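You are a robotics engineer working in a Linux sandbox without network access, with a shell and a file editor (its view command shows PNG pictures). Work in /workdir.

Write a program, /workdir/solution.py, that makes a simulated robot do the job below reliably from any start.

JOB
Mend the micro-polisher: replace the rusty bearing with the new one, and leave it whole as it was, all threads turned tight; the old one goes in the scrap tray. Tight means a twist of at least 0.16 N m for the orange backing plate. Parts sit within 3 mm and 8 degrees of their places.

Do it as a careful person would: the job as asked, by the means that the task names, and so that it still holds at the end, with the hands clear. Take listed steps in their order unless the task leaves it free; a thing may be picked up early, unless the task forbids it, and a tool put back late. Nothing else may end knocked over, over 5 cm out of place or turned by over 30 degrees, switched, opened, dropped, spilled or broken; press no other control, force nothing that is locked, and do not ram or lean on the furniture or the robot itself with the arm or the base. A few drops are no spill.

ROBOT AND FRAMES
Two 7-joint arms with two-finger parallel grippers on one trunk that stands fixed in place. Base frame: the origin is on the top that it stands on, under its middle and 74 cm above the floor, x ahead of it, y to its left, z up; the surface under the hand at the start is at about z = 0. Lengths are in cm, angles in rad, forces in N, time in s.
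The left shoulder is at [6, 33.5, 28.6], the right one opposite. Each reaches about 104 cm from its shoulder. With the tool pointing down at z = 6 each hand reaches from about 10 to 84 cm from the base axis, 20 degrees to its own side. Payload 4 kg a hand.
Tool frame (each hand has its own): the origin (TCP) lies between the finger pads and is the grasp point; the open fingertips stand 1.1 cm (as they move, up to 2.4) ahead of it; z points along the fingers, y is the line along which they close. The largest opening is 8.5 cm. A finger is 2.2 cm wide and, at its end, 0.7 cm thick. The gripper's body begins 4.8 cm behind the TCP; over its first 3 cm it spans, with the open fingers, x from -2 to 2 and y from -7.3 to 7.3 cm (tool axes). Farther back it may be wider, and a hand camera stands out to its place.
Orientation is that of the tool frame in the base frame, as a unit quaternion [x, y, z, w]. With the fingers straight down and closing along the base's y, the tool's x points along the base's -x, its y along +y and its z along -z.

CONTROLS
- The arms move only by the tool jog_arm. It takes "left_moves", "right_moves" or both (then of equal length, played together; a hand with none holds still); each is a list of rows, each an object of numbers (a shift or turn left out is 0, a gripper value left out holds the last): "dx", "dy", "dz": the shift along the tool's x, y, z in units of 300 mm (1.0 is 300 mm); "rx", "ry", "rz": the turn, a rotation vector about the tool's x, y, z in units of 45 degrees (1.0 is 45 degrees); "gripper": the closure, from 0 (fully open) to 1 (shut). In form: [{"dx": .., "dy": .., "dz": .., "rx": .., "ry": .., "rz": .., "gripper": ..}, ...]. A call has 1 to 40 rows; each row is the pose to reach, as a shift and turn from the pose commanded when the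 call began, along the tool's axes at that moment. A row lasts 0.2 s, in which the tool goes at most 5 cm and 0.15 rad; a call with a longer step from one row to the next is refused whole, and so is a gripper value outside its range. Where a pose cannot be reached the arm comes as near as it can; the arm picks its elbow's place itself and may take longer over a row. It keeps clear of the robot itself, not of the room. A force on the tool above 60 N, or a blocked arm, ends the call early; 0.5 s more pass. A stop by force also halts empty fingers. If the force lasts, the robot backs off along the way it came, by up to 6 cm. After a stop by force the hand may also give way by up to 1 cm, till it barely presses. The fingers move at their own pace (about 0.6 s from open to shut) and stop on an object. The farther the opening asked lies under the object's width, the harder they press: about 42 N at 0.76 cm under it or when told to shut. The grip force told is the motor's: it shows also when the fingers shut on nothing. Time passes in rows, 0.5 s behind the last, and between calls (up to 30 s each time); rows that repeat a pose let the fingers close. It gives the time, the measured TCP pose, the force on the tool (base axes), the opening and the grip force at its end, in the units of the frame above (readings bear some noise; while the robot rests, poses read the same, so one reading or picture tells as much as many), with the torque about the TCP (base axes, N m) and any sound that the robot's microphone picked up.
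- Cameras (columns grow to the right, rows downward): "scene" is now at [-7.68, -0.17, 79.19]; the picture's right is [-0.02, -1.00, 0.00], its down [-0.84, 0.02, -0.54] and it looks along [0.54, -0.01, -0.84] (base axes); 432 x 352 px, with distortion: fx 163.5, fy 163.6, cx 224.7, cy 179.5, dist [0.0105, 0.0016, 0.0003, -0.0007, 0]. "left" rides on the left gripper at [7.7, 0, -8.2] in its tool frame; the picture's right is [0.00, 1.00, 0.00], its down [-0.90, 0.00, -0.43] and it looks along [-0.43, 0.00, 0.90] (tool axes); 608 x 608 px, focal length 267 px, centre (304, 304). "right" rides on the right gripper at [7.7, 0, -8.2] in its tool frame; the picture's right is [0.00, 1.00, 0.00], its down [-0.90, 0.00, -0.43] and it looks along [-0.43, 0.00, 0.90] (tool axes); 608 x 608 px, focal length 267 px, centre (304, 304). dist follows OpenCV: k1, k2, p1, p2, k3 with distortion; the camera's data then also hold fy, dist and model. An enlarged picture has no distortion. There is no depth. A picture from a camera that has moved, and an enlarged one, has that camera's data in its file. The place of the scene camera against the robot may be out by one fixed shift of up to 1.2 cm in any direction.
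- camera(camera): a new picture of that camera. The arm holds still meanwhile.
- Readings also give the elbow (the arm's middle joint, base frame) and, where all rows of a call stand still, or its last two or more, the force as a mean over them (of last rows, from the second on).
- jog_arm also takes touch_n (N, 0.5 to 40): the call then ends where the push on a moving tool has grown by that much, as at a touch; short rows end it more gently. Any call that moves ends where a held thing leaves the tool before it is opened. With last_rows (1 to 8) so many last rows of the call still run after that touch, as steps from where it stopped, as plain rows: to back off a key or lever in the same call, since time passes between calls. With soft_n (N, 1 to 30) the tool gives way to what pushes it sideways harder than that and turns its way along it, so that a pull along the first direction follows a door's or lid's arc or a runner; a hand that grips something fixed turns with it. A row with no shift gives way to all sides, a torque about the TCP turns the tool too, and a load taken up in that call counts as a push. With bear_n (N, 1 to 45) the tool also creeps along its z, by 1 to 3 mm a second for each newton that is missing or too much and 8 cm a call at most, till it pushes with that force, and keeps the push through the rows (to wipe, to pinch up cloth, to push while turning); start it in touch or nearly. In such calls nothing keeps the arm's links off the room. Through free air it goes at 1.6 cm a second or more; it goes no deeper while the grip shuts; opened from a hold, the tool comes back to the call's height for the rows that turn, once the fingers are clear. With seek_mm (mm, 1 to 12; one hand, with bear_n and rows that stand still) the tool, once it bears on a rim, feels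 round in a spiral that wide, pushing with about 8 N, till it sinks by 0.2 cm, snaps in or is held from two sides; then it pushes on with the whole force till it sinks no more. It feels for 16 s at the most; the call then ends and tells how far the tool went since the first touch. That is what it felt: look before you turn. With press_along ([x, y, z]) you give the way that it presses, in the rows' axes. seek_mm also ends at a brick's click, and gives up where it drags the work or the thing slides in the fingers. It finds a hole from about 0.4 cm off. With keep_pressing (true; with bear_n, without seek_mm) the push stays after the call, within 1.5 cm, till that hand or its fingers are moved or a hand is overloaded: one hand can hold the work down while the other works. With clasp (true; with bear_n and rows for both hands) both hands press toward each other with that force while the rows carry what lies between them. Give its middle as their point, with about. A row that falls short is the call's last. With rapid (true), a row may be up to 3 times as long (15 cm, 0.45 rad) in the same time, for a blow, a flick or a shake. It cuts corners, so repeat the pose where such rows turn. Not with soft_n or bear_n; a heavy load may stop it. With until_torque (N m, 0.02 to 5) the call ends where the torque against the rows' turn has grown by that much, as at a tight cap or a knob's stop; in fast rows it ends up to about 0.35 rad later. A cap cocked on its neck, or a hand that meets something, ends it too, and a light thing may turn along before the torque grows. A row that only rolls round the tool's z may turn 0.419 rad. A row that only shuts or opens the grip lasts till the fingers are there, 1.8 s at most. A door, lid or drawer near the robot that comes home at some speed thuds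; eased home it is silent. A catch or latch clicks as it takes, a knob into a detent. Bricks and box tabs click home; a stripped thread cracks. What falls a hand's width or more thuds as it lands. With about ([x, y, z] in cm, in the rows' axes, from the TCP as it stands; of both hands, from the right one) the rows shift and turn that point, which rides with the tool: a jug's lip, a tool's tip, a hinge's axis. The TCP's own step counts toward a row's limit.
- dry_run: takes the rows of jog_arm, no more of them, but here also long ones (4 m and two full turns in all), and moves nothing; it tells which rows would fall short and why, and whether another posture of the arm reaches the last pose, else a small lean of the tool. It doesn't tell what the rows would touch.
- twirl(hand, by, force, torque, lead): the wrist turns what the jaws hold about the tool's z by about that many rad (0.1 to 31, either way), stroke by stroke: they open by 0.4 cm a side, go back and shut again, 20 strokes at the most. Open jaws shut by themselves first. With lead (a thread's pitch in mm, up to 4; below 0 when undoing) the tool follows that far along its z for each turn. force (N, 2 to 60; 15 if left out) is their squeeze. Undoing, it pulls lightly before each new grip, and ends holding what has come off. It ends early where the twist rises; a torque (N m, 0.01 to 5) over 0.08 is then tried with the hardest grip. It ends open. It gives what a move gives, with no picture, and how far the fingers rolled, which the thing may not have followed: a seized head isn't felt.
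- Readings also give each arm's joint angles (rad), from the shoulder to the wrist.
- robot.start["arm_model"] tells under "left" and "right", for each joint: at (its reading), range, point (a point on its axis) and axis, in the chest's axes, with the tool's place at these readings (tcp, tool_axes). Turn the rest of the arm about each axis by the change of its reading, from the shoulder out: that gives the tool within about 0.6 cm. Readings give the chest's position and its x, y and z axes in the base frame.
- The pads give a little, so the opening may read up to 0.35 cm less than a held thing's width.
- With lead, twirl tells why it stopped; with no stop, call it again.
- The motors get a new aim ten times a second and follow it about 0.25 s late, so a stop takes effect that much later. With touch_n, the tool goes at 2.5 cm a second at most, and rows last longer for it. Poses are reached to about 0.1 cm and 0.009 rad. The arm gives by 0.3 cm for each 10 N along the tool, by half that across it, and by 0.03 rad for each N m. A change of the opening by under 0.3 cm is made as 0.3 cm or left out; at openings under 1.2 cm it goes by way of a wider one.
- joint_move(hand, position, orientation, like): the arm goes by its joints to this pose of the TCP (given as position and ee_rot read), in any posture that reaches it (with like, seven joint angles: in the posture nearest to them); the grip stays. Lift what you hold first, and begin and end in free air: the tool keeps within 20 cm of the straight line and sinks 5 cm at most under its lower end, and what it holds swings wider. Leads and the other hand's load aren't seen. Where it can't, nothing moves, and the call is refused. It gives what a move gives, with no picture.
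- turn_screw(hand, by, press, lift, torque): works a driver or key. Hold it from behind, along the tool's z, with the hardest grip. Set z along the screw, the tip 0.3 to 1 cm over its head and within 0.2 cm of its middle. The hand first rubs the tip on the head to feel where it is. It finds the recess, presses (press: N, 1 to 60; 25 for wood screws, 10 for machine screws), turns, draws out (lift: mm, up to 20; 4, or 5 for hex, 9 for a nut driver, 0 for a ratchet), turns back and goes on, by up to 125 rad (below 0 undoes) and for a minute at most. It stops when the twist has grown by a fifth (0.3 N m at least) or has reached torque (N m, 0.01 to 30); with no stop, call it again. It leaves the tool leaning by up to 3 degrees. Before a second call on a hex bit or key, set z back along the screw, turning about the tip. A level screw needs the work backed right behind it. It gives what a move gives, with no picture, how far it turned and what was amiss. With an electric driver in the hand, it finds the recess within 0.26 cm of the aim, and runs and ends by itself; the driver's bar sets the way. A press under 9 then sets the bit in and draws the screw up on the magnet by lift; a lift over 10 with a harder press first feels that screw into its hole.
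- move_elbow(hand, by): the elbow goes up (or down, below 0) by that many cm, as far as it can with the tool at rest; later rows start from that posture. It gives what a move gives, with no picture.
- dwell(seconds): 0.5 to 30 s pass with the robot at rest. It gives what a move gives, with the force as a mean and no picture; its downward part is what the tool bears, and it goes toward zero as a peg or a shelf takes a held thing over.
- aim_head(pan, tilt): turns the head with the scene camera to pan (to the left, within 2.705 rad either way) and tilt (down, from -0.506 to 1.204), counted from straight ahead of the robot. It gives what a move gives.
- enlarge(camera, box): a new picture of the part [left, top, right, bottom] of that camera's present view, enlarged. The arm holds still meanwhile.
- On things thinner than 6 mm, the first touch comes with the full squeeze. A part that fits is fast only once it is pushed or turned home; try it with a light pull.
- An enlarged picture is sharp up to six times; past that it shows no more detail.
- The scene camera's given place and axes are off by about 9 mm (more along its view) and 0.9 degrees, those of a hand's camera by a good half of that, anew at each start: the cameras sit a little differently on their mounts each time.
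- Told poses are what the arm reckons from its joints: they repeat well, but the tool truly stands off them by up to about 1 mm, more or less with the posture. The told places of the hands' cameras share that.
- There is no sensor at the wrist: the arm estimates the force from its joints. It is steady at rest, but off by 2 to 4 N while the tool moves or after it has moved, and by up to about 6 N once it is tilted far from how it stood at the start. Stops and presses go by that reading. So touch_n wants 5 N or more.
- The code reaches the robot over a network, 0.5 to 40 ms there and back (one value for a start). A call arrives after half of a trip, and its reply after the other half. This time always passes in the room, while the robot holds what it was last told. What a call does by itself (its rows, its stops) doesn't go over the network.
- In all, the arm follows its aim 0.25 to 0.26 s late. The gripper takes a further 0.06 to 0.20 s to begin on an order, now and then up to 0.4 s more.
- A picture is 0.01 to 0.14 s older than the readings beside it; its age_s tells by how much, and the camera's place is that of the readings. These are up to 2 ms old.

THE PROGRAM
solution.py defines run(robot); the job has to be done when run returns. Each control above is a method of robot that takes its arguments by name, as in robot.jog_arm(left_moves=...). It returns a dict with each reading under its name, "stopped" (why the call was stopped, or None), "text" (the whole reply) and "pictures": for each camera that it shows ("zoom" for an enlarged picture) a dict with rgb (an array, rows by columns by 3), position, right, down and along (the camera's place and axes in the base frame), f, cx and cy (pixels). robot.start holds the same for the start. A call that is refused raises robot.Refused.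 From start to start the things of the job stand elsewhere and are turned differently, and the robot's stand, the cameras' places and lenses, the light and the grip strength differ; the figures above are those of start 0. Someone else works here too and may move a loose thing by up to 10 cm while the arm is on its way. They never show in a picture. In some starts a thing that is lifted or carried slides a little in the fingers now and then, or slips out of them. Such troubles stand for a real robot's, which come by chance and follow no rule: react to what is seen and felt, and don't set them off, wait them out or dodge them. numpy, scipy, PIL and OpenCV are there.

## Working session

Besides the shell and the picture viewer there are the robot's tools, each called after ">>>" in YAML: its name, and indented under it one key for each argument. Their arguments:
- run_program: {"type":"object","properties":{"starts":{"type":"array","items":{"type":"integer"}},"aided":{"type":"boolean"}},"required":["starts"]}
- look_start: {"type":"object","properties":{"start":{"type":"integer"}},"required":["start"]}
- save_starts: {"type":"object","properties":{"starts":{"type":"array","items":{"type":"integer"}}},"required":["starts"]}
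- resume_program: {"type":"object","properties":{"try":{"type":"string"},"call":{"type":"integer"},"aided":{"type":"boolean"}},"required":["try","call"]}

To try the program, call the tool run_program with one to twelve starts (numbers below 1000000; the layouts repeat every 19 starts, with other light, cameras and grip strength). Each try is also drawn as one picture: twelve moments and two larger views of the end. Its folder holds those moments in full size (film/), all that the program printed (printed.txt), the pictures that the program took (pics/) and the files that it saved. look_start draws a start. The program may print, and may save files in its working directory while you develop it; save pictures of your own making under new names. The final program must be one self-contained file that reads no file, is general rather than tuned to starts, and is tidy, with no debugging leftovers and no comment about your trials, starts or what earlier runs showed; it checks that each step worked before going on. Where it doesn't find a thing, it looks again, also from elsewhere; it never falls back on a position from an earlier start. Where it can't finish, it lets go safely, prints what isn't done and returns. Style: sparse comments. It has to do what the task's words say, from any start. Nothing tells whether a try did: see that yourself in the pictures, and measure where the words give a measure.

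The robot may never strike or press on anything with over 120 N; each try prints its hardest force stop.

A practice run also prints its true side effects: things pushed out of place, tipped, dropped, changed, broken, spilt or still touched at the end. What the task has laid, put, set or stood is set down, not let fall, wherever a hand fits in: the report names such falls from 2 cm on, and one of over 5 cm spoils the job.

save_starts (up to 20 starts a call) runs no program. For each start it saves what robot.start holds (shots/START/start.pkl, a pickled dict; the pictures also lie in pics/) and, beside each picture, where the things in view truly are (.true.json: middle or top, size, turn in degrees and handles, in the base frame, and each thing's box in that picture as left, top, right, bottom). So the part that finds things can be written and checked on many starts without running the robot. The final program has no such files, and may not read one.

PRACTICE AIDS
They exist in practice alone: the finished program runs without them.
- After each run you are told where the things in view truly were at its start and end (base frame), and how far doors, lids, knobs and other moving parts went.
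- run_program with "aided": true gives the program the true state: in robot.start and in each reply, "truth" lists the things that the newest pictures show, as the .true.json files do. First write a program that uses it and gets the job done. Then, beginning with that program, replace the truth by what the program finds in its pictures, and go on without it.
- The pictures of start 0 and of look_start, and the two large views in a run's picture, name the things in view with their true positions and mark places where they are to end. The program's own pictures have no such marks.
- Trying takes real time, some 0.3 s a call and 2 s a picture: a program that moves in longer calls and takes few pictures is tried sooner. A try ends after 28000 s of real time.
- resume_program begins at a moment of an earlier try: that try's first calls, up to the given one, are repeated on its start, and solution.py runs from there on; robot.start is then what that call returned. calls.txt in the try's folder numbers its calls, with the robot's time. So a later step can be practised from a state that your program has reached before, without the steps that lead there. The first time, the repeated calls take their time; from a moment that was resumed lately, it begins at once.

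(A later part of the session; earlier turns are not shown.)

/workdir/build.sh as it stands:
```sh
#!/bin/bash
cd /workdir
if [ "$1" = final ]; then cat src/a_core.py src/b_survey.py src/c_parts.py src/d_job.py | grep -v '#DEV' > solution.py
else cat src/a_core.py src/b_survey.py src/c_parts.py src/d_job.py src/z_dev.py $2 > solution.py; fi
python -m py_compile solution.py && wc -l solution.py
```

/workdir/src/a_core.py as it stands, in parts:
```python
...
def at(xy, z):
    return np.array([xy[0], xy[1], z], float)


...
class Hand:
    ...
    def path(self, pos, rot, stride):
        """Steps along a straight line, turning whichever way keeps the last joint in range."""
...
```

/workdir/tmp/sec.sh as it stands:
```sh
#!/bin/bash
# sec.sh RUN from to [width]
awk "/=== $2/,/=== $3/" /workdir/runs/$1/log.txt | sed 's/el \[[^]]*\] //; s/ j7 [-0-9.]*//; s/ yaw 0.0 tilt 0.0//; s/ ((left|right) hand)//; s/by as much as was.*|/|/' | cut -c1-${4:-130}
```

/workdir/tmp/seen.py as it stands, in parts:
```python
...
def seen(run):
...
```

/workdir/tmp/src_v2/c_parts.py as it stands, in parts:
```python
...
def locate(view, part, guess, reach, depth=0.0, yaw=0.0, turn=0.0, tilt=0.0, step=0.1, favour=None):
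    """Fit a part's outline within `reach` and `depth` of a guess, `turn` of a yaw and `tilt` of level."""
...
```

```bash
cd /workdir && cat tmp/mock.py; ls runs; nproc
```

```text
"""Kinematic mock: python tmp/mock.py LAYOUT SEED [p_move p_slip]"""
import sys,pickle,glob,os,json,time
os.chdir('/workdir'); LAY,SEED=int(sys.argv[1]),int(sys.argv[2]); PM,PS=map(float,(sys.argv[3:5] or (0,0)))
exec(open('solution.py').read())
LOG=open(f'tmp/mock_{LAY}_{SEED}.log','w'); _out=lambda s:LOG.write(s+'\n')
def dev_seen(tag,view,part,seen): log(tag,part.name,seen)
rng=np.random.default_rng(SEED)
PICS,_=pickle.load(open(glob.glob(f'runs/01[56]_start{LAY}/survey.pkl')[0],'rb'))
TB=Table([View(p,np.zeros(6)) for p in PICS]); RealTable=Table
SP,YAW,_=TB.find(BODY,True); SC=TB.find(SCRAP_TRAY)[0]; TR=TB.find(PARTS_TRAY)[0]; SP=SP+rng.normal(0,.2,2)
W={p:dict(pos=at(SP,p.seat),yaw=YAW) for p in STACK+[OLD,TIP]}; W[NEW]=dict(pos=at(TR,.4),yaw=0.)
ST=dict(turns=25.,hits=[])
def on(p): return np.linalg.norm(W[p]['pos'][:2]-SP)<.3
def floor(p,xy):
    if np.linalg.norm(xy-SP)<.3:
        if p is PLATE: return 11.07-.47*ST['turns']/25
        return p.seat
    if np.linalg.norm(xy-SP)<p.radius: return 11.6
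    return .4 if min(abs(xy-SC).max(),abs(xy-TR).max())<4.5 else 0.
class Robot:
    class Refused(Exception): pass
    def __init__(s):
        s.start=pickle.load(open(f'shots/{LAY}/start.pkl','rb')); s.t=0; s.h={}
        for n in('left','right'):
            p=np.array(s.start[n+'_position'],float)
            s.h[n]=dict(aim=p,pos=p.copy(),rot=Rot.from_quat(s.start[n+'_ee_rot']),op=8.5,held=None,F=np.zeros(3),T=0,arm=Arm(s.start,n),j=None)
    def reply(s,stopped=None,**k):
        r=dict(time=s.t,stopped=stopped,text='',**k)
        for n,h in s.h.items():
            if h['j'] is None: h['j'],miss=h['arm'].posture(h['pos'],h['rot']); miss>.6 and ST['hits'].append(('reach',n,h['pos'].round(1),round(miss,1)))
            r.update({n+'_position':h['pos'].copy(),n+'_ee_rot':h['rot'].as_quat(),n+'_joint angles':h['j'],n+'_contact_force':h['F'],n+'_ft_torque':[0,0,h['T']],n+'_opening':h['op'],n+'_grip_force':30. if h['held'] else 0.,n+'_elbow':h['arm'].forward(h['j'])[2][3]})
        return r
    def settle(s,h):
        pos=h['aim'].copy(); low=-9; p=h['held']; d=pos[:2]-SP; u=d@unit(YAW); v=d@unit(YAW+np.pi/2)
        if p:
            xy=pos[:2]+h['off'][:2]
            if on(p) and W[p]['pos'][2]<11.5 and p is not PAD: xy=SP
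            low=floor(p,xy)-h['off'][2]
        elif -14<u<-4 and abs(v)<2.5 and pos[2]<10: low=DEV['job'].hold_pose(*DEV['job'].tilts)[0][2]
        elif np.linalg.norm(d)<2.5:
            tops=[W[q]['pos'][2]+q.height for q in W if on(q) and q is not TIP and q.width>h['op']]
            low=max(tops+[6.05])+fingertip(h['op'])
        h['F']=UP*26*max(low-pos[2],0); pos[2]=max(pos[2],low)
        if p is PLATE and on(p) and ST['turns']>0 and pos[2]>low+.2: h['F']=-UP*26*(pos[2]-low-.2); pos[2]=low+.2
        h['pos']=pos
        if p: W[p]['pos']=at(xy,pos[2]+h['off'][2]); W[p]['yaw']=direction(h['rot'].apply([1,0,0]))+h['dy']
    def drop(s,h,scatter=0):
        p=h['held']; xy=W[p]['pos'][:2]+rng.normal(0,scatter,2); z=floor(p,xy)
        if z==11.6: xy=SP+7*unit(YAW+rng.normal()); z=floor(p,xy)
        if W[p]['pos'][2]-z>1 and not scatter: ST['hits'].append(('fall',p.name))
        W[p]['pos']=at(xy,z); h['held']=None
    def jog_arm(s,left_moves=None,right_moves=None,touch_n=None,bear_n=None,until_torque=None,seek_mm=None,**k):
        h=s.h['left' if left_moves else 'right']; rows=left_moves or right_moves; assert 1<=len(rows)<=40
        a,r=h['aim'].copy(),h['rot']; stop=None; h['j']=None; s.t+=.5
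        for row in rows:
            s.t+=.2
            na=a+r.apply([30*row.get(c,0) for c in('dx','dy','dz')]); nr=r*Rot.from_rotvec([np.pi/4*row.get(c,0) for c in('rx','ry','rz')])
            if np.linalg.norm(na-h['aim'])>5 or (h['rot'].inv()*nr).magnitude()>.1501: raise s.Refused('step too long %s'%((h['rot'].inv()*nr).magnitude()))
            turn=wrap(direction(nr.apply([1,0,0]))-direction(h['rot'].apply([1,0,0]))); down=na[2]<h['aim'][2]; h['aim'],h['rot']=na,nr
            if h['held'] is PLATE and on(PLATE) and W[PLATE]['pos'][2]<11.3:
                ST['turns']=max(ST['turns']-turn,0); h['T']=20*max(ST['turns']-25,0)
                if until_torque and h['T']>until_torque: ST['turns']=25; h['T']=0; stop='torque'; break
            if 'gripper' in row:
                o=8.5*(1-row['gripper']); p=h['held']
                if p and o>p.width+.1: s.drop(h); ST['turns']=min(ST['turns'],25); h['T']=0
                elif not p and o<h['op']:
                    z=h['pos'][2]-fingertip(h['op'])
                    for q in sorted(W,key=lambda q:-W[q]['pos'][2]):
                        if q is not TIP and np.linalg.norm(W[q]['pos'][:2]-h['pos'][:2])<1.2 and z<W[q]['pos'][2]+q.height and o<q.width<h['op']:
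                            h['held']=q; h['off']=W[q]['pos']-h['pos']; h['dy']=W[q]['yaw']-direction(nr.apply([1,0,0])); h['loc']=nr.inv().apply(h['off']); break
                h['op']=h['held'].width if h['held'] else o
            if h['held']: h['off']=nr.apply(h['loc'])
            if seek_mm and h['held']: h['aim'][:2]=SP-h['off'][:2]; a[:2]=h['aim'][:2]
            if bear_n: h['aim']=h['aim']-9*UP; s.settle(h); h['aim']=h['pos'].copy()
            s.settle(h)
            if touch_n and abs(h['F'][2])>touch_n:
                for g in s.h.values(): g['aim']=g['pos'].copy(); g['F']=np.zeros(3)
                stop='TOUCH'; break
            if abs(h['F'][2])>60: ST['hits'].append(('force',h['pos'].round(1))); h['aim']=h['pos'].copy(); stop='force'; break
            if h['held'] and W[h['held']]['pos'][2]>3 and not on(h['held']) and rng.random()<PS/10:
                log('MOCK slip',h['held'].name); s.drop(h,3); h['op']=0; stop='the held thing left the tool'; break
            if down and not h['held'] and 5<h['pos'][2]<6.5:
                for q in W:
                    if np.linalg.norm(W[q]['pos'][:2]-h['pos'][:2])<1.2 and W[q]['pos'][2]<1 and rng.random()<PM/3:
                        for _ in range(50):
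                            xy=W[q]['pos'][:2]+10*unit(rng.uniform(0,7)); d=xy-SP
                            if TB.read(TB.room,xy[None])[0]>3 and not(-27<d@unit(YAW)<7 and abs(d@unit(YAW+np.pi/2))<6): log('MOCK move',q.name); W[q]['pos']=at(xy,floor(q,xy)); break
        return s.reply(stop)
    def joint_move(s,hand,position,orientation,like):
        h=s.h[hand]; h['aim']=np.array(position); h['rot']=Rot.from_quat(orientation); h['j']=None; s.settle(h); s.t+=3
        return s.reply()
R=Robot()
def look(self,point=None,radius=0):
    DEV['calls']+=1; p=dict(self.first_picture); p['position']=self.pos+self.rot.apply(self.mount[0]); p['right'],p['down'],p['along']=self.rot.apply(self.mount[1]); return View(p,self.camera_error)
Hand.look=look
def locate(view,part,guess,reach,depth=0.,yaw=0.,turn=0.,tilt=0.,step=.1,favour=None):
    top=W[part]['pos']+part.height*UP; ray=top-view.pos; hit=view.pos+ray*(guess[2]-view.pos[2])/ray[2]
    if abs(hit-guess).max()<reach+.1 and abs(top[2]-guess[2])<depth+.5: return Sighting((top if depth else hit)+at(rng.normal(0,.03,2),0),W[part]['yaw'] if part.winged else yaw,0.,.6)
    return Sighting(guess+at(rng.uniform(-reach,reach,2),0),yaw,0.,rng.uniform(.1,.32 if reach>5 else .25))
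colour_favour=lambda *a:None
def sample(self,image,points,outside=0.):
    return np.array([float(min(abs(q[:2]-SC).max(),abs(q[:2]-TR).max())<5) for q in points[0]]) if image is True or np.ndim(image)==0 else RealSample(self,image,points,outside)
RealSample=View.sample; View.sample=sample
class MT:
    def find(self,t): return SC,0.,.8
Table=lambda views:TB if len(views)>1 else MT()
TB.map_room(SP,YAW); FOUND={id(t):TB.find(t,t is BODY) for t in(BODY,SCRAP_TRAY,PARTS_TRAY)}; TB.find=lambda t,turns=False:FOUND[id(t)]
colour_masks=lambda v,w:dict(teal=1,red=0)
run(R)
ok=all(np.linalg.norm(W[p]['pos']-at(SP,p.seat))<.3 for p in STACK+[NEW]) and abs(W[OLD]['pos'][:2]-SC).max()<4 and abs(wrap(W[WEIGHT]['yaw']-YAW))<.1
LOG.close(); L=open(LOG.name).read()
print(LAY,SEED,'OK' if ok else 'FAIL','t %.0f calls %d'%(R.t,DEV['calls']),'moves',L.count('MOCK move'),'slips',L.count('MOCK slip'),ST['hits'][:4])
002_start16
003_start1
004_start1
005_start1
006_start1
007_start1
008_start1
009_start1
010_start1
011_start1
012_start1
013_start1
014_start1
015_start0
015_start1
015_start10
015_start11
015_start13
015_start14
015_start15
015_start2
015_start3
015_start4
015_start7
015_start8
016_start12
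016_start16
016_start17
016_start18
017_start1
018_start0
018_start1
018_start3
019_start11
020_start0
020_start1
020_start11
020_start3
021_start1
022_start1
023_start0
024_start0
025_start14
025_start16
025_start18
025_start3
2
```

```bash
cd /workdir && tmp/sec.sh 025_start14 "take off the rusty" "fit the bearing cover" 175 | head -90
```

```text
# === take off the rusty bearing
 230 l 417 n3 -> [42.21 -6.31  7.57] h2.04 F[-1. -1.  0.] T0.06 op 2.45/0 
 231 l 419 n5 -> [42.23 -6.35  7.43] h2.03 F[-4.7  4.5 16.5] T-0.05 op 2.51/18 
 232 l 420 n5 -> [42.21 -6.34  7.42] h2.03 F[-6.7  5.5 31. ] T-0.02 op 2.48/17 
 233 l 422 n5 -> [42.21 -6.33  7.42] h2.03 F[-6.3  5.8 37.9] T-0.02 op 2.48/18 
 234 l 423 n5 -> [42.2  -6.32  7.42] h2.03 F[-5.6  3.8 39.2] T-0.05 op 2.48/17 
 235 l 425 n5 -> [42.2  -6.32  7.42] h2.03 F[-4.8  3.9 40.5] T-0.08 op 2.48/17 
 236 r 427 n4 -> [ 65.04 -21.99  19.93] h0.49 F[-1.7 -0.1 -2.2] T0.11 op 5.89/0  | z7.42 F40
 237 r 429 n6 -> [ 46.28 -13.49  20.04] h0.49 F[-2.   1.2 -1.2] T0.05 op 5.89/0  | z7.42 F41
 238 r 430 n2 -> [ 46.31 -13.55  15.23] h0.49 F[-1.2  0.9 -3. ] T0.11 op 5.89/0  | z7.42 F40
# mark spindle [ 46.31 -13.58  11.6 ] sc 0.66
# inspect 239 rusty bearing [ 46.31 -13.58   7.  ] yaw -61.4 tilt 0.0 sc 0.52 err [0.01 0.12 0.  ] true yaw -61.0 tilt 0
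 240 r 433 grip 4.6 -> [ 46.28 -13.51  15.17] h0.49 F[ 0.   1.6 -3.5] T0.13 op 4.59/0  | z7.42 F41
 241 r 433 n1 -> [ 46.26 -13.53  16.12] h0.49 F[-2.1  0.8 -1.3] T0.00 op 4.59/0  | z7.42 F41
 242 r 437 n15 touch=9 -> [ 46.26 -13.55   8.61] h0.49 F[-1.  -0.3 -1.7] T0.15 op 4.59/0  | z7.42 F40
 243 r 438 n1 -> [ 46.24 -13.55   8.53] h0.49 F[-1.1  0.6 -1.1] T0.18 op 4.59/0  | z7.42 F40
 244 r 439 grip 0.0 -> [ 46.38 -13.6    8.55] h0.49 F[-1.7 -1.1 -0.7] T0.23 op 3.01/37  | z7.42 F40
 245 l 440 n3 -> [42.21 -6.33  7.42] h2.03 F[-4.6  3.6 40.7] T-0.05 op 2.48/17 
 246 r 444 n18 -> [ 46.33 -13.59   9.16] h0.48 F[  0.7  -0.1 -17.4] T0.02 op 3.01/38  | z7.42 F41
 247 r 448 n18 -> [ 46.34 -13.6    9.81] h0.49 F[ -1.5   1.6 -11.2] T-0.07 op 3.01/38  | z7.42 F41
 248 r 453 n18 -> [ 46.36 -13.63  10.58] h0.49 F[  0.7   0.6 -15.3] T0.14 op 3.01/38  | z7.42 F41
 249 r 457 n18 -> [ 46.38 -13.58  11.26] h0.49 F[ -0.1  -0.1 -11.3] T0.03 op 3.01/37  | z7.42 F41
 250 r 461 n18 -> [ 46.34 -13.58  12.06] h0.48 F[ -1.3  -0.2 -14.2] T-0.11 op 3.01/38  | z7.42 F41
 251 r 465 n18 -> [ 46.37 -13.6   12.78] h0.48 F[ -0.4   1.1 -14.6] T0.00 op 3.01/38  | z7.42 F41
 252 r 469 n18 -> [ 46.37 -13.61  13.52] h0.48 F[ 1.5  0.1 -8.2] T0.07 op 3.01/38  | z7.42 F40
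 253 r 473 n18 -> [ 46.36 -13.63  14.14] h0.48 F[  3.1  -2.  -19. ] T-0.01 op 3.01/38  | z7.42 F41
 254 r 475 n6 -> [ 46.32 -13.57  16.06] h0.48 F[-1.3  0.2 -0.7] T0.07 op 3.01/37  | z7.42 F41
 255 r 477 n6 -> [ 46.34 -13.57  17.27] h0.48 F[-1.2 -0.6 -0.2] T-0.03 op 3.01/38  | z7.42 F41
 256 r 478 n1 -> [ 46.3  -13.56  20.11] h0.48 F[-1.3  1.3 -0.4] T0.13 op 3.01/38  | z7.42 F41
 257 r 479 n6 -> [ 22.94 -11.03  19.89] h0.49 F[-1.1  0.9  0.3] T0.27 op 3.01/38  | z7.42 F39
 258 r 481 n4 -> [ 23.04 -11.12   6.44] h0.49 F[-1.2  1.4 -1. ] T0.16 op 3.01/38  | z7.42 F40
 259 r 482 n5 touch=9 -> [ 23.1  -10.94   4.07] h0.49 F[-1.8  1.  -2.4] T0.16 op 3.01/38  | z7.42 F40
 260 r 485 n10 touch=5 -> [ 23.14 -10.89   3.14] h0.49 F[-1.3  1.1 -2.1] T0.16 op 3.01/38 row 9 (right hand): TOUCH | z7.35 F0
 261 r 486 grip 4.6 -> [ 23.14 -10.99   3.12] h0.49 F[-0.8  0.1 -2.4] T0.20 op 4.56/0  | z7.46 F3
 262 r 487 n1 -> [ 23.04 -10.99   6.57] h0.49 F[-1.8  1.4 -0.6] T-0.07 op 4.56/0  | z7.46 F3
# === fit the new bearing
# take new bearing [64.15 -7.25]
 263 r 488 grip 4.9 -> [ 23.05 -10.97   6.56] h0.49 F[-2.   0.7 -0.7] T-0.05 op 4.96/0  | z7.46 F3
 264 r 489 n4 -> [ 22.93 -10.9   19.98] h0.49 F[-1.5 -0.5 -2.3] T0.09 op 4.96/0  | z7.46 F4
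 265 r 492 n11 -> [64.15 -7.2  20.1 ] h0.52 F[-1.1  0.2  0.3] T0.16 op 4.96/0  | z7.64 F5
 266 r 493 n4 -> [64.27 -7.14  7.45] h0.52 F[ 0.   2.  -0.8] T0.06 op 4.96/0  | z7.64 F5
# sight 267 new bearing [63.87 -6.67  1.8 ] sc 0.66 err [-0.03  0.03 -0.  ] true yaw 20.0 tilt 0
 268 r 494 n1 -> [63.9  -6.71  7.44] h0.52 F[ 0.3 -0.6 -1.6] T0.04 op 4.96/0  | z7.64 F5
 269 r 496 n8 touch=9 -> [63.88 -6.68  3.43] h0.52 F[-0.7  1.5 -0.2] T0.14 op 4.96/0  | z7.64 F5
 270 r 497 n1 -> [63.87 -6.69  3.38] h0.52 F[-1.1  0.6 -0.2] T0.12 op 4.96/0  | z7.64 F5
 271 r 498 grip 0.0 -> [63.86 -6.69  3.37] h0.52 F[-1.1  0.6 -0.3] T0.12 op 2.94/38  | z7.64 F5
 272 r 500 n5 -> [63.83 -6.63  6.37] h0.52 F[-1.   0.7 -3.5] T0.00 op 2.94/37  | z7.64 F5
 273 r 501 n4 -> [63.76 -6.59 20.04] h0.52 F[-1.3  2.5 -3.6] T0.11 op 2.91/38  | z7.64 F5
 274 r 503 n5 -> [ 46.27 -13.64  19.88] h0.49 F[-1.3  0.6 -0.9] T0.20 op 2.91/37  | z7.64 F6
# held 275 new bearing [ 46.28 -13.63  18.25] yaw -61.4 tilt 0.0 sc 0.56 err [-0.02  0.07 -0.05] true yaw 15.0 tilt 0
# offset [-0.01 -0.01  0.05] true [-0.03  0.06 -0.  ]
 276 r 504 n2 -> [ 46.39 -13.61  15.79] h0.49 F[ 0.2  0.  -0.5] T0.12 op 2.91/38  | z7.64 F5
 277 r 505 n1 -> [ 46.28 -13.61  15.79] h0.49 F[-0.4 -1.2 -1.6] T0.10 op 2.91/38  | z7.64 F5
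 278 r 507 n20 touch=5 -> [ 46.23 -13.64  14.54] h0.49 F[-0.5  2.1 -2.1] T0.26 op 2.91/38 row 9 (right hand): TOUCH | z7.65 F1
# rests at 11.557
 279 r 524 n4 bear_=10 seek_=6 -> [ 45.56 -13.37  13.81] h0.48 F[-1.6  1.7 -0.6] T0.16 op 2.88/38  | z7.65 F1
# sought [ 45.6  -13.35  10.83] time: 524.4
left_position: [42.36, -6.35, 7.65]
left_ee_rot: [0.5, 0.816, -0.134, 0.257]
left_contact_force: [-0.1, -0.2, 0.6]
left_mean force: [-0.15, -0.11, 0.57]
left_ft_torque: [0.19, 0.05, 0.13]
left_opening: 2.45
left_grip_force: 0.2
left_joint angles: [0.346, 0.717, -0.538, 2.103, -0.698, -0.229, -1.983]
left_elbow: [32.02, 24.3, 60.51]
right_position: [45.56, -13.37, 13.81]
right_ee_rot: [
 280 r 528 n15 bear_=44 -> [ 45.66 -13.24   8.32] h0.48 F[-12.6  -1.5  43.2] T0.07 op 2.88/38  | z7.66 F0
# pressed to 5.337
 281 r 530 grip 4.5 -> [ 45.66 -13.27   8.34] h0.48 F[-1.5  0.4 -0.7] T0.24 op 4.59/0  | z7.65 F1
 282 r 531 n2 -> [ 46.43 -13.81  12.96] h0.48 F[-1.2 -0.4 -0.2] T0.14 op 4.59/0  | z7.65 F1
 283 r 532 n1 -> [ 46.21 -13.56  15.04] h0.48 F[-0.5  1.4 -2. ] T0.08 op 4.59/0  | z7.65 F1
# mark spindle [ 46.71 -12.56  11.6 ] sc 0.22
# inspect 284 new bearing [ 45.97 -12.9    8.01] yaw -61.4 tilt 0.0 sc 0.19 err [1.37 0.3  1.31] true yaw 11.0 tilt 40
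 285 r 534 n1 -> [ 46.3  -13.62  17.52] h0.48 F[ 0.1  0.8 -1.2] T0.10 op 4.59/0  | z7.65 F1
# mark spindle [ 46.4  -12.43  11.6 ] sc 0.26
# inspect 286 new bearing [ 45.96 -12.85   8.49] yaw -61.4 tilt 0.0 sc 0.18 err [1.36 0.35 1.79] true yaw 11.0 tilt 40
# take new bearing [ 46.31 -13.58]
 287 l 536 n3 -> [42.35 -6.35  7.65] h2.03 F[-0.2 -0.8  0.9] T0.15 op 2.45/1 
 288 l 538 n5 -> [42.66 -6.22  7.59] h2.03 F[-3.6  5.6 18.5] T0.30 op 2.17/3 
 289 l 540 n5 -> [42.64 -6.23  7.54] h2.02 F[-4.6  6.2 30. ] T0.35 op 2.33/7 
 290 l 541 n5 -> [42.61 -6.23  7.52] h2.02 F[-4.5  6.  36.5] T0.33 op 2.29/8 
 291 l 543 n5 -> [42.6  -6.22  7.52] h2.02 F[-3.8  4.1 37.6] T0.32 op 2.29/8 
 292 r 544 n1 -> [ 46.35 -13.62  20.04] h0.48 F[-2.1  0.  -2.5] T0.01 op 4.59/0  | z7.52 F38
 293 r 544 n2 -> [ 46.21 -13.61  15.05] h0.48 F[-0.6 -0.5 -1.4] T0.23 op 4.59/0  | z7.52 F38
# mark spindle [ 46.7  -12.61  11.6 ] sc 0.22
# inspect 294 new bearing [ 45.99 -12.93   8.09] yaw -61.4 tilt 0.0 sc 0.17 err [1.39 0.27 1.39] true yaw 11.0 tilt 40
 295 r 546 n1 -> [ 46.39 -13.61  17.59] h0.48 F[-1.5  1.4 -1.9] T0.07 op 4.59/0  | z7.52 F38
# mark spindle [ 46.42 -12.43  11.6 ] sc 0.29
```

```bash
cd /workdir && grep -n "plan\|survey" runs/025_start14/log.txt | cut -c1-200 | head; grep -n "plan\|survey" runs/025_start18/log.txt | cut -c1-200 | head;  tail -45 runs/025_start18/log.txt | cut -c1-190
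```

```text
8:# survey (([ 46.3 , -13.91]), (-1.0811853071795863), np.float32(0.8774523)) (([67.85,  8.4 ]), 0.0, np.float32(0.91474074)) (([64.15, -7.25]), 0.0, np.float32(0.9439865))
13:# plan left holds (0.45, 0.0) flaw 0.01 room 11.8 heading 0.489
14:# plan merit 11.042 ['rusty bearing']
15:# plan right holds (0.45, 0.0) flaw 0.00 room -3.9 heading -0.031
16:# plan merit -38.561 ['new bearing']
17:# plan left holds (0.45, 0.0) flaw 0.01 room 11.8 heading 0.489
18:# plan merit 11.042 ['rusty bearing']
8:# survey (([26.6 , 12.09]), (-1.1481853071795864), np.float32(0.70040745)) (([ 32.35, -24.  ]), 0.0, np.float32(0.92693305)) (([ 18.25, -15.85]), 0.0, np.float32(0.9156494))
13:# plan left holds (0.3, -0.5) flaw 1.01 room 10.8 heading 0.422
14:# plan merit 10.757 ['new bearing']
15:# plan right holds (0.45, 0.0) flaw 0.00 room 0.6 heading -0.098
16:# plan merit -42.438 ['new bearing', 'rusty bearing']
17:# plan left holds (0.3, -0.5) flaw 1.01 room 10.8 heading 0.422
18:# plan merit 10.757 ['new bearing']
# inspect 214 dust seal [26.96 11.53  8.42] yaw -66.3 tilt 0.0 sc 0.50 err [ 0.06  0.03 -0.03] true yaw -66.0 tilt 0
 215 r 384 grip 5.0 -> [26.92 11.58 15.11] h0.42 j7 -0.76 el [ 18 -13  64] F[ 0.2 -1.5  0. ] T0.10 op 4.99/0  | z6.46 F43
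 216 r 384 n1 -> [26.91 11.58 15.56] h0.42 j7 -0.76 el [ 18 -13  64] F[-0.2  0.9 -1.3] T0.00 op 4.99/0  | z6.46 F43
 217 r 387 n11 touch=9 -> [26.93 11.55 10.06] h0.42 j7 -0.77 el [ 19 -11  62] F[0.  0.4 0.4] T0.16 op 4.99/0  | z6.46 F43
 218 r 388 n1 -> [26.93 11.54  9.96] h0.42 j7 -0.77 el [ 19 -11  62] F[-0.3  0.2  0.8] T0.18 op 4.99/0  | z6.46 F43
 219 r 389 grip 0.0 -> [26.94 11.51  9.97] h0.42 j7 -0.77 el [ 19 -11  62] F[-0.4 -2.2  1.3] T0.19 op 3.39/40  | z6.46 F43
 220 l 390 n3 -> [25.95 21.18  6.46] h2.15 j7 1.40 el [32 37 62] F[ 4.2  1.  42.9] T0.02 op 2.72/13 
 221 r 392 n6 -> [26.89 11.51 10.63] h0.42 j7 -0.77 el [ 19 -11  62] F[  0.5  -2.4 -14.1] T-0.08 op 3.39/40  | z6.45 F43
 222 r 394 n6 -> [26.91 11.47 12.32] h0.42 j7 -0.76 el [ 18 -12  63] F[  0.3   0.4 -13.6] T-0.03 op 3.39/39  | z6.45 F43
 223 r 396 n6 -> [26.92 11.5  13.39] h0.42 j7 -0.76 el [ 18 -12  63] F[  0.    0.6 -16.7] T0.05 op 3.39/40  | z6.45 F43
 224 r 397 n6 -> [26.92 11.54 14.81] h0.42 j7 -0.76 el [ 18 -13  64] F[ 0.1 -0.5 -0.1] T0.28 op 3.39/39  | z6.45 F43
 225 r 399 n6 -> [26.93 11.51 16.  ] h0.42 j7 -0.76 el [ 18 -13  64] F[ 0.2 -0.9 -0.6] T-0.12 op 3.39/40  | z6.45 F43
 226 r 400 n2 -> [26.92 11.51 20.02] h0.42 j7 -0.75 el [ 17 -15  65] F[-0.1 -0.3 -0.5] T0.10 op 3.39/40  | z6.45 F43
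 227 r 402 n5 -> [11.61 21.09 20.01] h0.42 j7 -1.10 el [11 -8 62] F[0.7 1.4 0.4] T0.20 op 3.39/39 out of reach | z6.45 F43
# TROUBLE Traceback (most recent call last):
  File "solution.py", line 1291, in run
    step()
    ~~~~^^
  File "solution.py", line 1154, in take_off
    self.bring(self.worker, part, partial(self.lay_aside, self.worker))
    ~~~~~~~~~~^^^^^^^^^^^^^^^^^^^^^^^^^^^^^^^^^^^^^^^^^^^^^^^^^^^^^^^^^
  File "solution.py", line 1028, in bring
    if deliver():
       ~~~~~~~^^
  File "solution.py", line 1010, in lay_aside
    return self.park(hand)
           ~~~~~~~~~^^^^^^
  File "solution.py", line 967, in park
    self.travel(hand, place, self.liking(hand, place))
    ~~~~~~~~~~~^^^^^^^^^^^^^^^^^^^^^^^^^^^^^^^^^^^^^^^
  File "solution.py", line 763, in travel
    hand.move(goal, rot)
    ~~~~~~~~~^^^^^^^^^^^
  File "solution.py", line 203, in move
    raise Trouble(f'the {self.name} hand could not get to its place ({self.stopped})')
<run_path>.Trouble: the right hand could not get to its place (out of reach)

 228 r 402 n1 -> [11.65 21.06 20.03] h0.42 j7 -1.10 el [11 -8 62] F[0.8 1.4 0. ] T0.23 op 3.39/40 out of reach | z6.45 F43
# TEXT heard: thud
 229 r 403 grip 5.0 -> [11.6  21.05 20.03] h0.42 j7 -1.10 el [11 -8 62] F[ 0.5 -0.1  0. ] T0.16 op 4.96/0  | z6.45 F43
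 230 r 404 n5 -> [11.57 21.04 20.49] h0.42 j7 -1.10 el [11 -8 62] F[ 0.4  0.  -0.4] T0.09 op 4.96/0 out of reach | z6.45 F43
 231 l 406 n8 -> [25.09 20.58 36.71] h2.15 j7 1.96 el [ 6 34 71] F[ 1.1  0.9 -0.2] T-0.15 op 2.40/0 
 232 l 407 n1 -> [26.05 21.37 38.01] h2.16 j7 1.95 el [ 8 34 71] F[2.1 0.3 0.2] T-0.09 op 2.40/0 
 233 l 408 grip 8.5 -> [26.05 21.37 37.98] h2.16 j7 1.95 el [ 8 34 71] F[2.2 0.2 0.1] T-0.09 op 8.48/0 
 234 l 415 swing -> [48.   35.04 57.97] h0.00 j7 -0.12 el [-6 32 69] F[ 1.   1.  -2.1] T-0.07 op 8.48/0 
```

```bash
cd /workdir && for r in 020_start0 020_start1 020_start11 025_start3 025_start16; do echo == $r; grep -h "=== fit\|rests at\|pressed\|touches\|# offset\|^# sought" runs/$r/log.txt | sed 's/time:.*//; s/=== fit the/\n>/; s/# //' | tr '\n' '|' | sed 's/|>/\n>/g; s/||/|/g' | cut -c1-200; echo; done; grep -h "# mark" runs/02[05]_start{0,1,11,3,16,18}/log.txt 2>/dev/null | awk '{print $3, $NF}' | sort | awk '{a[$1]=a[$1]" "$2} END{for(k in a) print k, a[k]}'
```

```text
== 020_start0

> new bearing|offset [0.02 0.08 0.  ] true [ 0.03  0.07 -0.02]|rests at 10.377|pressed to 5.397|touches 7.470|pressed 7.000|
> bearing cover|offset [ 0.01  0.03 -0.06] true [ 0.08 -0.02 -0.08]|rests at 6.047|pressed to 6.017|
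> dust seal|offset [0.01 0.07 0.05] true [0.09 0.04 0.05]|rests at 11.423|sought [45.15  7.86 10.81] |pressed to 7.363|touches 8.390|pressed 8.360|
> counterweight|offset [0.03 0.03 0.08] true [-0.36 -0.3  -0.05]|rests at 9.660|pressed to 8.380|
> spacer|offset [-0.08  0.08 -0.13] true [ 0.07  0.05 -0.03]|rests at 9.516|pressed to 9.506|
> backing plate|offset [-0.04 -0.03 -0.06] true [0.01 0.01 0.03]|rests at 11.078|
> foam pad|offset [ 0.31 -0.08  1.38] true [0.01 0.06 0.07]|rests at 13.337|pressed to 13.047|touches 15.146|pressed 15.126|

== 020_start1

> new bearing|offset [-0.08 -0.01 -0.1 ] true [-0.02 -0.08  0.01]|rests at 10.367|pressed to 5.367|touches 7.240|pressed 6.930|
> bearing cover|offset [-0.06  0.03 -0.05] true [-0.05 -0.01 -0.03]|rests at 6.007|pressed to 5.997|
> dust seal|offset [-0.08  0.02 -0.05] true [ 0.   -0.01 -0.05]|rests at 11.313|sought [50.08 -8.33 10.71] |pressed to 7.293|touches 8.370|pressed 8.340|
> counterweight|offset [ 0.03 -0.15  0.17] true [-0.52  0.03  0.02]|rests at 8.390|pressed to 8.380|
> spacer|offset [0.28 0.34 0.75] true [-0.04 -0.06 -0.04]|rests at 9.476|pressed to 9.466|
> backing plate|offset [-0.04  0.1  -0.06] true [ 0.04  0.01 -0.  ]|rests at 11.028|
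> foam pad|offset [ 0.3  -0.38  0.82] true [-0.1  -0.02  0.3 ]|rests at 13.567|pressed to 13.137|touches 15.166|pressed 15.076|

== 020_start11

> new bearing|offset [-0.07  0.01  0.29] true [-0.01 -0.02  0.37]|rests at 10.737|pressed to 5.387|touches 6.990|pressed 6.950|
> bearing cover|offset [-0.1   0.01 -0.05] true [-0.01  0.01 -0.14]|rests at 9.267|pressed to 6.177|
> dust seal|offset [-0.07  0.    0.11] true [-0.01  0.1   0.06]|rests at 11.403|sought [29.   12.23 10.86] |pressed to 7.343|touches 8.700|pressed 8.330|
> counterweight|offset [-0.05  0.01  0.27] true [ 0.58 -0.04  0.1 ]|rests at 8.470|pressed to 8.470|
> spacer|offset [-0.24 -0.5   0.77] true [-0.02 -0.03 -0.01]|rests at 10.266|pressed to 9.476|
> backing plate|offset [-0.07 -0.    0.09] true [-0.02  0.    0.05]|rests at 11.118|
> foam pad|offset [-0.22 -0.42  0.6 ] true [-0.01  0.06  0.19]|rests at 13.507|pressed to 13.137|touches 15.306|pressed 15.116|

== 025_start3

> new bearing|offset [0.04 0.04 0.07] true [0.16 0.11 0.02]|rests at 10.377|pressed to 5.407|touches 8.620|pressed 7.010|
> bearing cover|offset [0.09 0.05 0.22] true [0.07 0.03 0.11]|rests at 7.447|pressed to 6.177|
> dust seal|offset [0.04 0.01 0.13] true [ 0.1   0.06 -0.05]|rests at 11.413|sought [37.61  8.83 10.78] |pressed to 7.643|touches 11.220|pressed 11.170|touches 11.180|pressed 8.440|
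> counterweight|offset [0.13 0.11 0.27] true [-0.18  0.54  0.05]|rests at 8.450|pressed to 8.440|
> spacer|offset [0.66 0.35 1.08] true [0.19 0.12 0.08]|rests at 9.546|pressed to 9.536|
> backing plate|offset [ 0.    0.05 -0.  ] true [ 0.07  0.07 -0.01]|rests at 11.048|
> foam pad|offset [0.83 0.19 1.73] true [0.09 0.02 0.26]|rests at 13.367|pressed to 13.237|touches 15.336|pressed 15.186|

== 025_start16

> new bearing|offset [-0.04 -0.   -0.05] true [-0.09  0.01 -0.02]|rests at 10.357|pressed to 5.407|touches 11.670|pressed 7.570|pressed 6.970|
> bearing cover|offset [ 0.05  0.04 -0.09] true [-0.05  0.03 -0.1 ]|rests at 9.267|pressed to 5.937|
> dust seal|offset [0.09 0.07 0.12] true [ 0.01 -0.03  0.05]|rests at 11.373|sought [37.33  4.47 10.23] |pressed to 7.363|touches 8.400|pressed 8.350|
> counterweight|offset [0.1  0.07 0.17] true [-0.35  0.47 -0.04]|rests at 8.330|pressed to 8.330|
> spacer|offset [ 0.04  0.05 -0.  ] true [ 0.    0.   -0.06]|rests at 10.226|pressed to 9.476|
> backing plate|offset [-0.01  0.   -0.  ] true [-0.08  0.    0.01]|rests at 11.058|
> foam pad|offset [0.59 0.21 0.56] true [-0.03 -0.06  0.19]|rests at 13.397|pressed to 13.167|touches 15.286|pressed 15.146|

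spindle  0.49 0.50 0.50 0.50 0.51 0.51 0.52 0.52 0.52 0.53 0.53 0.54 0.54 0.54 0.54 0.55 0.55 0.55 0.56 0.56 0.56 0.56 0.57 0.57 0.57 0.57 0.57 0.57 0.58 0.58 0.58 0.58 0.58 0.58 0.59 0.60 0.60 0.60 0.61 0.61 0.63 0.63 0.63 0.65 0.66 0.66 0.66 0.66 0.66 0.68 0.68 0.68 0.68 0.69 0.70 0.70 0.70 0.70 0.70 0.70 0.71 0.71 0.71 0.72 0.72 0.72 0.72 0.73 0.73 0.73 0.74 0.74 0.74 0.75 0.75 0.76 0.77 0.77 0.78
foam  0.43 0.47 0.50 0.52 0.52 0.53 0.53 0.53 0.53 0.53 0.55 0.56 0.56 0.57
backing  0.58 0.67 0.70 0.70 0.70 0.71 0.71 0.71 0.73
```

```bash
cd /workdir && tmp/sec.sh 025_start3 "fit the dust seal" "fit the counter" 150 | grep -v "^left_\|^right_\|^chest\|^head" | tail -32; cat tmp/seen.py | head -30; cat tmp/v.py
```

```text
# sought [37.61  8.83 10.78] time: 631.0
 356 r 634 n15 bear_=35 -> [37.71  8.81 10.13] h0.41 F[  4.6 -12.3  25.7] T0.26 op 3.32/34  | z7.46 F2
# pressed to 7.643
 357 r 636 grip 5.0 -> [37.73  8.76 10.11] h0.41 F[0.5 0.  1.1] T0.26 op 4.99/0  | z7.46 F2
 358 r 637 n2 -> [37.47  9.48 13.72] h0.42 F[-0.8 -1.1  0.7] T0.08 op 4.95/0  | z7.49 F3
 359 r 638 n1 -> [38.17  9.08 15.05] h0.41 F[0.3 2.1 2. ] T0.11 op 4.99/0  | z7.48 F4
# mark spindle [37.76  8.65 11.6 ] sc 0.50
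# inspect 360 dust seal [37.71  8.78 11.29] yaw -65.8 tilt 0.0 sc 0.42 err [0.11 0.08 0.04] true yaw -59.0 tilt 2
 361 r 639 n1 -> [37.79  8.71 14.96] h0.41 F[-2.   1.7  1.3] T0.12 op 4.99/0  | z7.48 F3
 362 r 640 grip 1.5 -> [37.79  8.7  14.96] h0.41 F[-2.   1.6  1.3] T0.12 op 1.47/0  | z7.48 F3
 363 r 643 n20 touch=5 -> [37.81  8.71 13.68] h0.41 F[-0.9  2.5  4. ] T0.22 op 1.47/0 row 9 (right hand): TOUCH | z7.49 F1
# touches 11.220
 364 r 646 n12 bear_=35 -> [37.84  8.74 13.63] h0.41 F[-6.2 -6.5 34.9] T0.21 op 1.61/3  | z7.50 F0
# pressed 11.170
 365 r 647 n5 -> [37.86  8.71 13.64] h0.41 F[-2.1 -1.7 11.7] T0.22 op 1.47/0  | z7.50 F1
 366 r 649 grip 5.0 -> [37.84  8.7  13.65] h0.41 F[-0.5  1.7  1.8] T0.19 op 4.99/0  | z7.50 F1
 367 r 650 n1 -> [37.7   8.56 14.64] h0.41 F[0.1 2.6 0.8] T-0.02 op 4.99/0  | z7.50 F1
 368 r 650 n1 -> [37.78  8.72 15.09] h0.41 F[0.1 1.  0.1] T-0.06 op 4.99/0  | z7.49 F1
# mark spindle [37.75  8.66 11.6 ] sc 0.50
# inspect 369 dust seal [37.72  8.73 11.19] yaw -65.8 tilt 0.0 sc 0.42 err [0.12 0.03 0.04] true yaw -59.0 tilt 1
 370 r 652 n1 -> [37.78  8.7  14.86] h0.41 F[1.3 1.8 1.1] T0.08 op 4.99/0  | z7.49 F1
 371 r 653 grip 1.5 -> [37.78  8.7  14.86] h0.41 F[1.3 1.8 1.2] T0.07 op 1.47/0  | z7.49 F1
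 372 r 655 n20 touch=5 -> [37.79  8.72 13.64] h0.41 F[-0.5  0.7  2.6] T0.19 op 1.47/0 row 9 (right hand): TOUCH | z7.50 F1
# touches 11.180
 373 r 658 n12 bear_=35 -> [37.85  8.84 10.9 ] h0.40 F[-3.1  0.5 14. ] T0.27 op 1.28/4  | z7.50 F0
# pressed 8.440
 374 r 659 n5 -> [37.87  8.72 11.54] h0.40 F[0.  1.  1.8] T0.10 op 1.52/0 row 3 (right hand): the held thing left the t | z7.50 F1
 375 r 660 grip 5.0 -> [37.85  8.7  11.52] h0.40 F[-0.7  0.4  2. ] T0.10 op 4.99/0  | z7.50 F1
 376 r 661 n1 -> [37.78  8.61 15.14] h0.40 F[-1.6  0.5 -0.3] T0.14 op 4.99/0  | z7.49 F0
# mark spindle [37.77  8.67 11.6 ] sc 0.58
# inspect 377 dust seal [37.77  8.68  8.36] yaw -65.8 tilt 0.0 sc 0.51 err [ 0.07  0.08 -0.09] true yaw -59.0 tilt 1
# === fit the counterweight
import sys,pickle,glob,cv2,numpy as np
sys.path.insert(0,'/workdir')
import importlib, solution as S
def seen(run):
    out=[]
    for d in sorted(glob.glob(f'/workdir/runs/{run}*')):
        try: f=open(d+'/seen.pkl','rb')
        except FileNotFoundError: continue
        import json
        metas=[(p,json.load(open(p))) for p in sorted(glob.glob(d+'/pics/*zoom.json'))]
        while True:
            try: r=pickle.load(f)
            except EOFError: break
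            pic=r['picture']
            best=min(metas,key=lambda m:np.abs(np.array(m[1]['position'])-pic['position']).sum()+abs(m[1].get('f',0)-pic['f'])/100+abs(m[1].get('cx',0)-pic['cx'])/100+abs(m[1].get('time_s',0)-r.get('t',m[1].get('time_s',0))))
            r['file']=best[0][:-5]+'.png'; r['run']=d.split('/')[-1]
            pic['rgb']=cv2.imread(r['file'])[...,::-1].copy()
            v=S.View(pic,np.zeros(6)); v.pos,v.axes=r['pos'],r['axes']; r['view']=v
            out.append(r)
    return out
def part(name): return next(p for p in S.STACK+[S.OLD,S.NEW] if p.name==name)
def draw(img,view,pts,col=(0,255,0)):
    for u,v in view.project(pts): cv2.circle(img,(int(round(u*8)),int(round(v*8))),8,col,-1,cv2.LINE_AA,3)
import cv2,glob,numpy as np,sys
# v.py run pattern [cols] [size] [first] [last]
f=sorted(glob.glob(f'runs/{sys.argv[1]}*/pics/*{sys.argv[2]}*.png'))
cols=int(sys.argv[3]) if len(sys.argv)>3 else 3
sz=int(sys.argv[4]) if len(sys.argv)>4 else 500
if len(sys.argv)>5: f=f[int(sys.argv[5]):int(sys.argv[6]) if len(sys.argv)>6 else None]
im=[]
for x in f:
    a=cv2.resize(cv2.imread(x),(sz,sz),interpolation=cv2.INTER_AREA); cv2.putText(a,x.split('/')[-1][:-4],(4,16),0,.5,(0,255,0),1); im.append(a)
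while len(im)%cols: im.append(im[0]*0)
cv2.imwrite('tmp/v.png',np.vstack([np.hstack(im[i:i+cols]) for i in range(0,len(im),cols)]))
```

```bash
cd /workdir && ./build.sh dev && cat > tmp/t_wide.py <<'E'
import sys; sys.path.insert(0,'tmp')
from seen import *
import time
for run in ('025_start3','025_start14','025_start16','020_start1'):
    out=[]
    for r in seen(run):
        if r['run']!=run or r['tag']!='inspect' or r['part'] in('foam pad','backing plate'): continue
        v=r['view']; g=S.at(r['seen'][0],11.6)
        t=time.time(); a=S.locate(v,S.TIP,g,3.0,step=0.07); dt=time.time()-t
        b=S.locate(v,S.TIP,g,3.0,step=0.07,favour=lambda p:np.where(np.linalg.norm(p[:,:2]-a.pos[:2],axis=1)<0.6,-1.,0.))
        out.append('%s %.1f %.2f/%.2f'%(r['part'].split()[-1][:4],np.linalg.norm(a.pos[:2]-g[:2]),a.score,b.score))
    print(run,' | '.join(out[:18]),dt)
E
python tmp/t_wide.py; for r in 020_start0 020_start1 020_start11 025_start3 025_start16; do echo $r $(grep -h "# mark" runs/$r/log.txt | sed 's/.*\[//; s/\].*//' | awk 'NR==1{x=$1;y=$2}{printf "%.1f ", sqrt(($1-x)^2+($2-y)^2)}'); done
```

```text
1338 solution.py
025_start3 spac 0.0 0.53/0.33 | coun 0.0 0.58/0.22 | seal 0.0 0.60/0.23 | cove 0.0 0.54/0.20 | bear 0.0 0.57/0.22 | bear 0.1 0.57/0.25 | bear 0.1 0.57/0.32 | cove 0.0 0.53/0.23 | seal 0.1 0.50/0.20 | seal 0.1 0.49/0.19 | seal 0.0 0.58/0.23 | coun 0.0 0.59/0.20 | spac 0.0 0.54/0.32 0.1408371925354004
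025_start14 spac 0.0 0.61/0.29 | coun 0.1 0.65/0.22 | seal 0.0 0.70/0.24 | cove 0.1 0.67/0.18 | bear 0.0 0.66/0.19 | bear 1.6 0.65/0.23 | bear 1.6 0.73/0.22 | bear 1.6 0.65/0.18 | bear 1.6 0.75/0.23 0.13495302200317383
025_start16 spac 0.0 0.52/0.24 | coun 0.0 0.55/0.23 | seal 0.0 0.56/0.22 | cove 0.0 0.48/0.17 | bear 0.0 0.52/0.23 | bear 0.0 0.57/0.27 | bear 0.0 0.50/0.28 | cove 0.0 0.51/0.19 | seal 0.0 0.57/0.26 | seal 0.0 0.58/0.25 | coun 0.0 0.56/0.26 | spac 0.0 0.56/0.25 0.13776564598083496
020_start1 spac 0.0 0.59/0.32 | coun 0.0 0.71/0.32 | seal 0.0 0.72/0.28 | cove 0.0 0.67/0.20 | bear 0.0 0.70/0.24 | bear 0.1 0.69/0.29 | bear 0.0 0.69/0.30 | bear 0.1 0.68/0.22 | bear 0.0 0.70/0.24 | bear 0.0 0.70/0.31 | bear 0.0 0.69/0.33 | cove 0.1 0.65/0.20 | seal 0.0 0.73/0.28 | seal 0.0 0.73/0.26 | coun 0.1 0.78/0.29 | spac 0.0 0.63/0.34 0.16707491874694824
020_start0 0.0 0.0 0.0 0.1 0.2 0.2 0.2 0.2 0.3 0.3 0.3 0.3 0.2 0.3 0.3
020_start1 0.0 0.0 0.0 0.2 0.2 0.2 0.3 0.3 0.4 0.6 0.8 0.9 1.0 1.0 1.0 1.1 1.1 1.1 1.1
020_start11 0.0 0.0 0.1 0.2 0.3 0.3 0.4 0.4 0.4 0.4 0.5 0.5 0.5 0.5 0.5 0.5 0.5
025_start3 0.0 0.0 0.1 0.2 0.2 0.2 0.2 0.2 0.1 0.1 0.2 0.7 0.7 0.6 0.6 0.6 0.6
025_start16 0.0 0.0 0.0 0.1 0.1 0.2 0.2 0.2 0.2 0.2 0.2 0.7 0.7 0.7 0.7 0.7
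```

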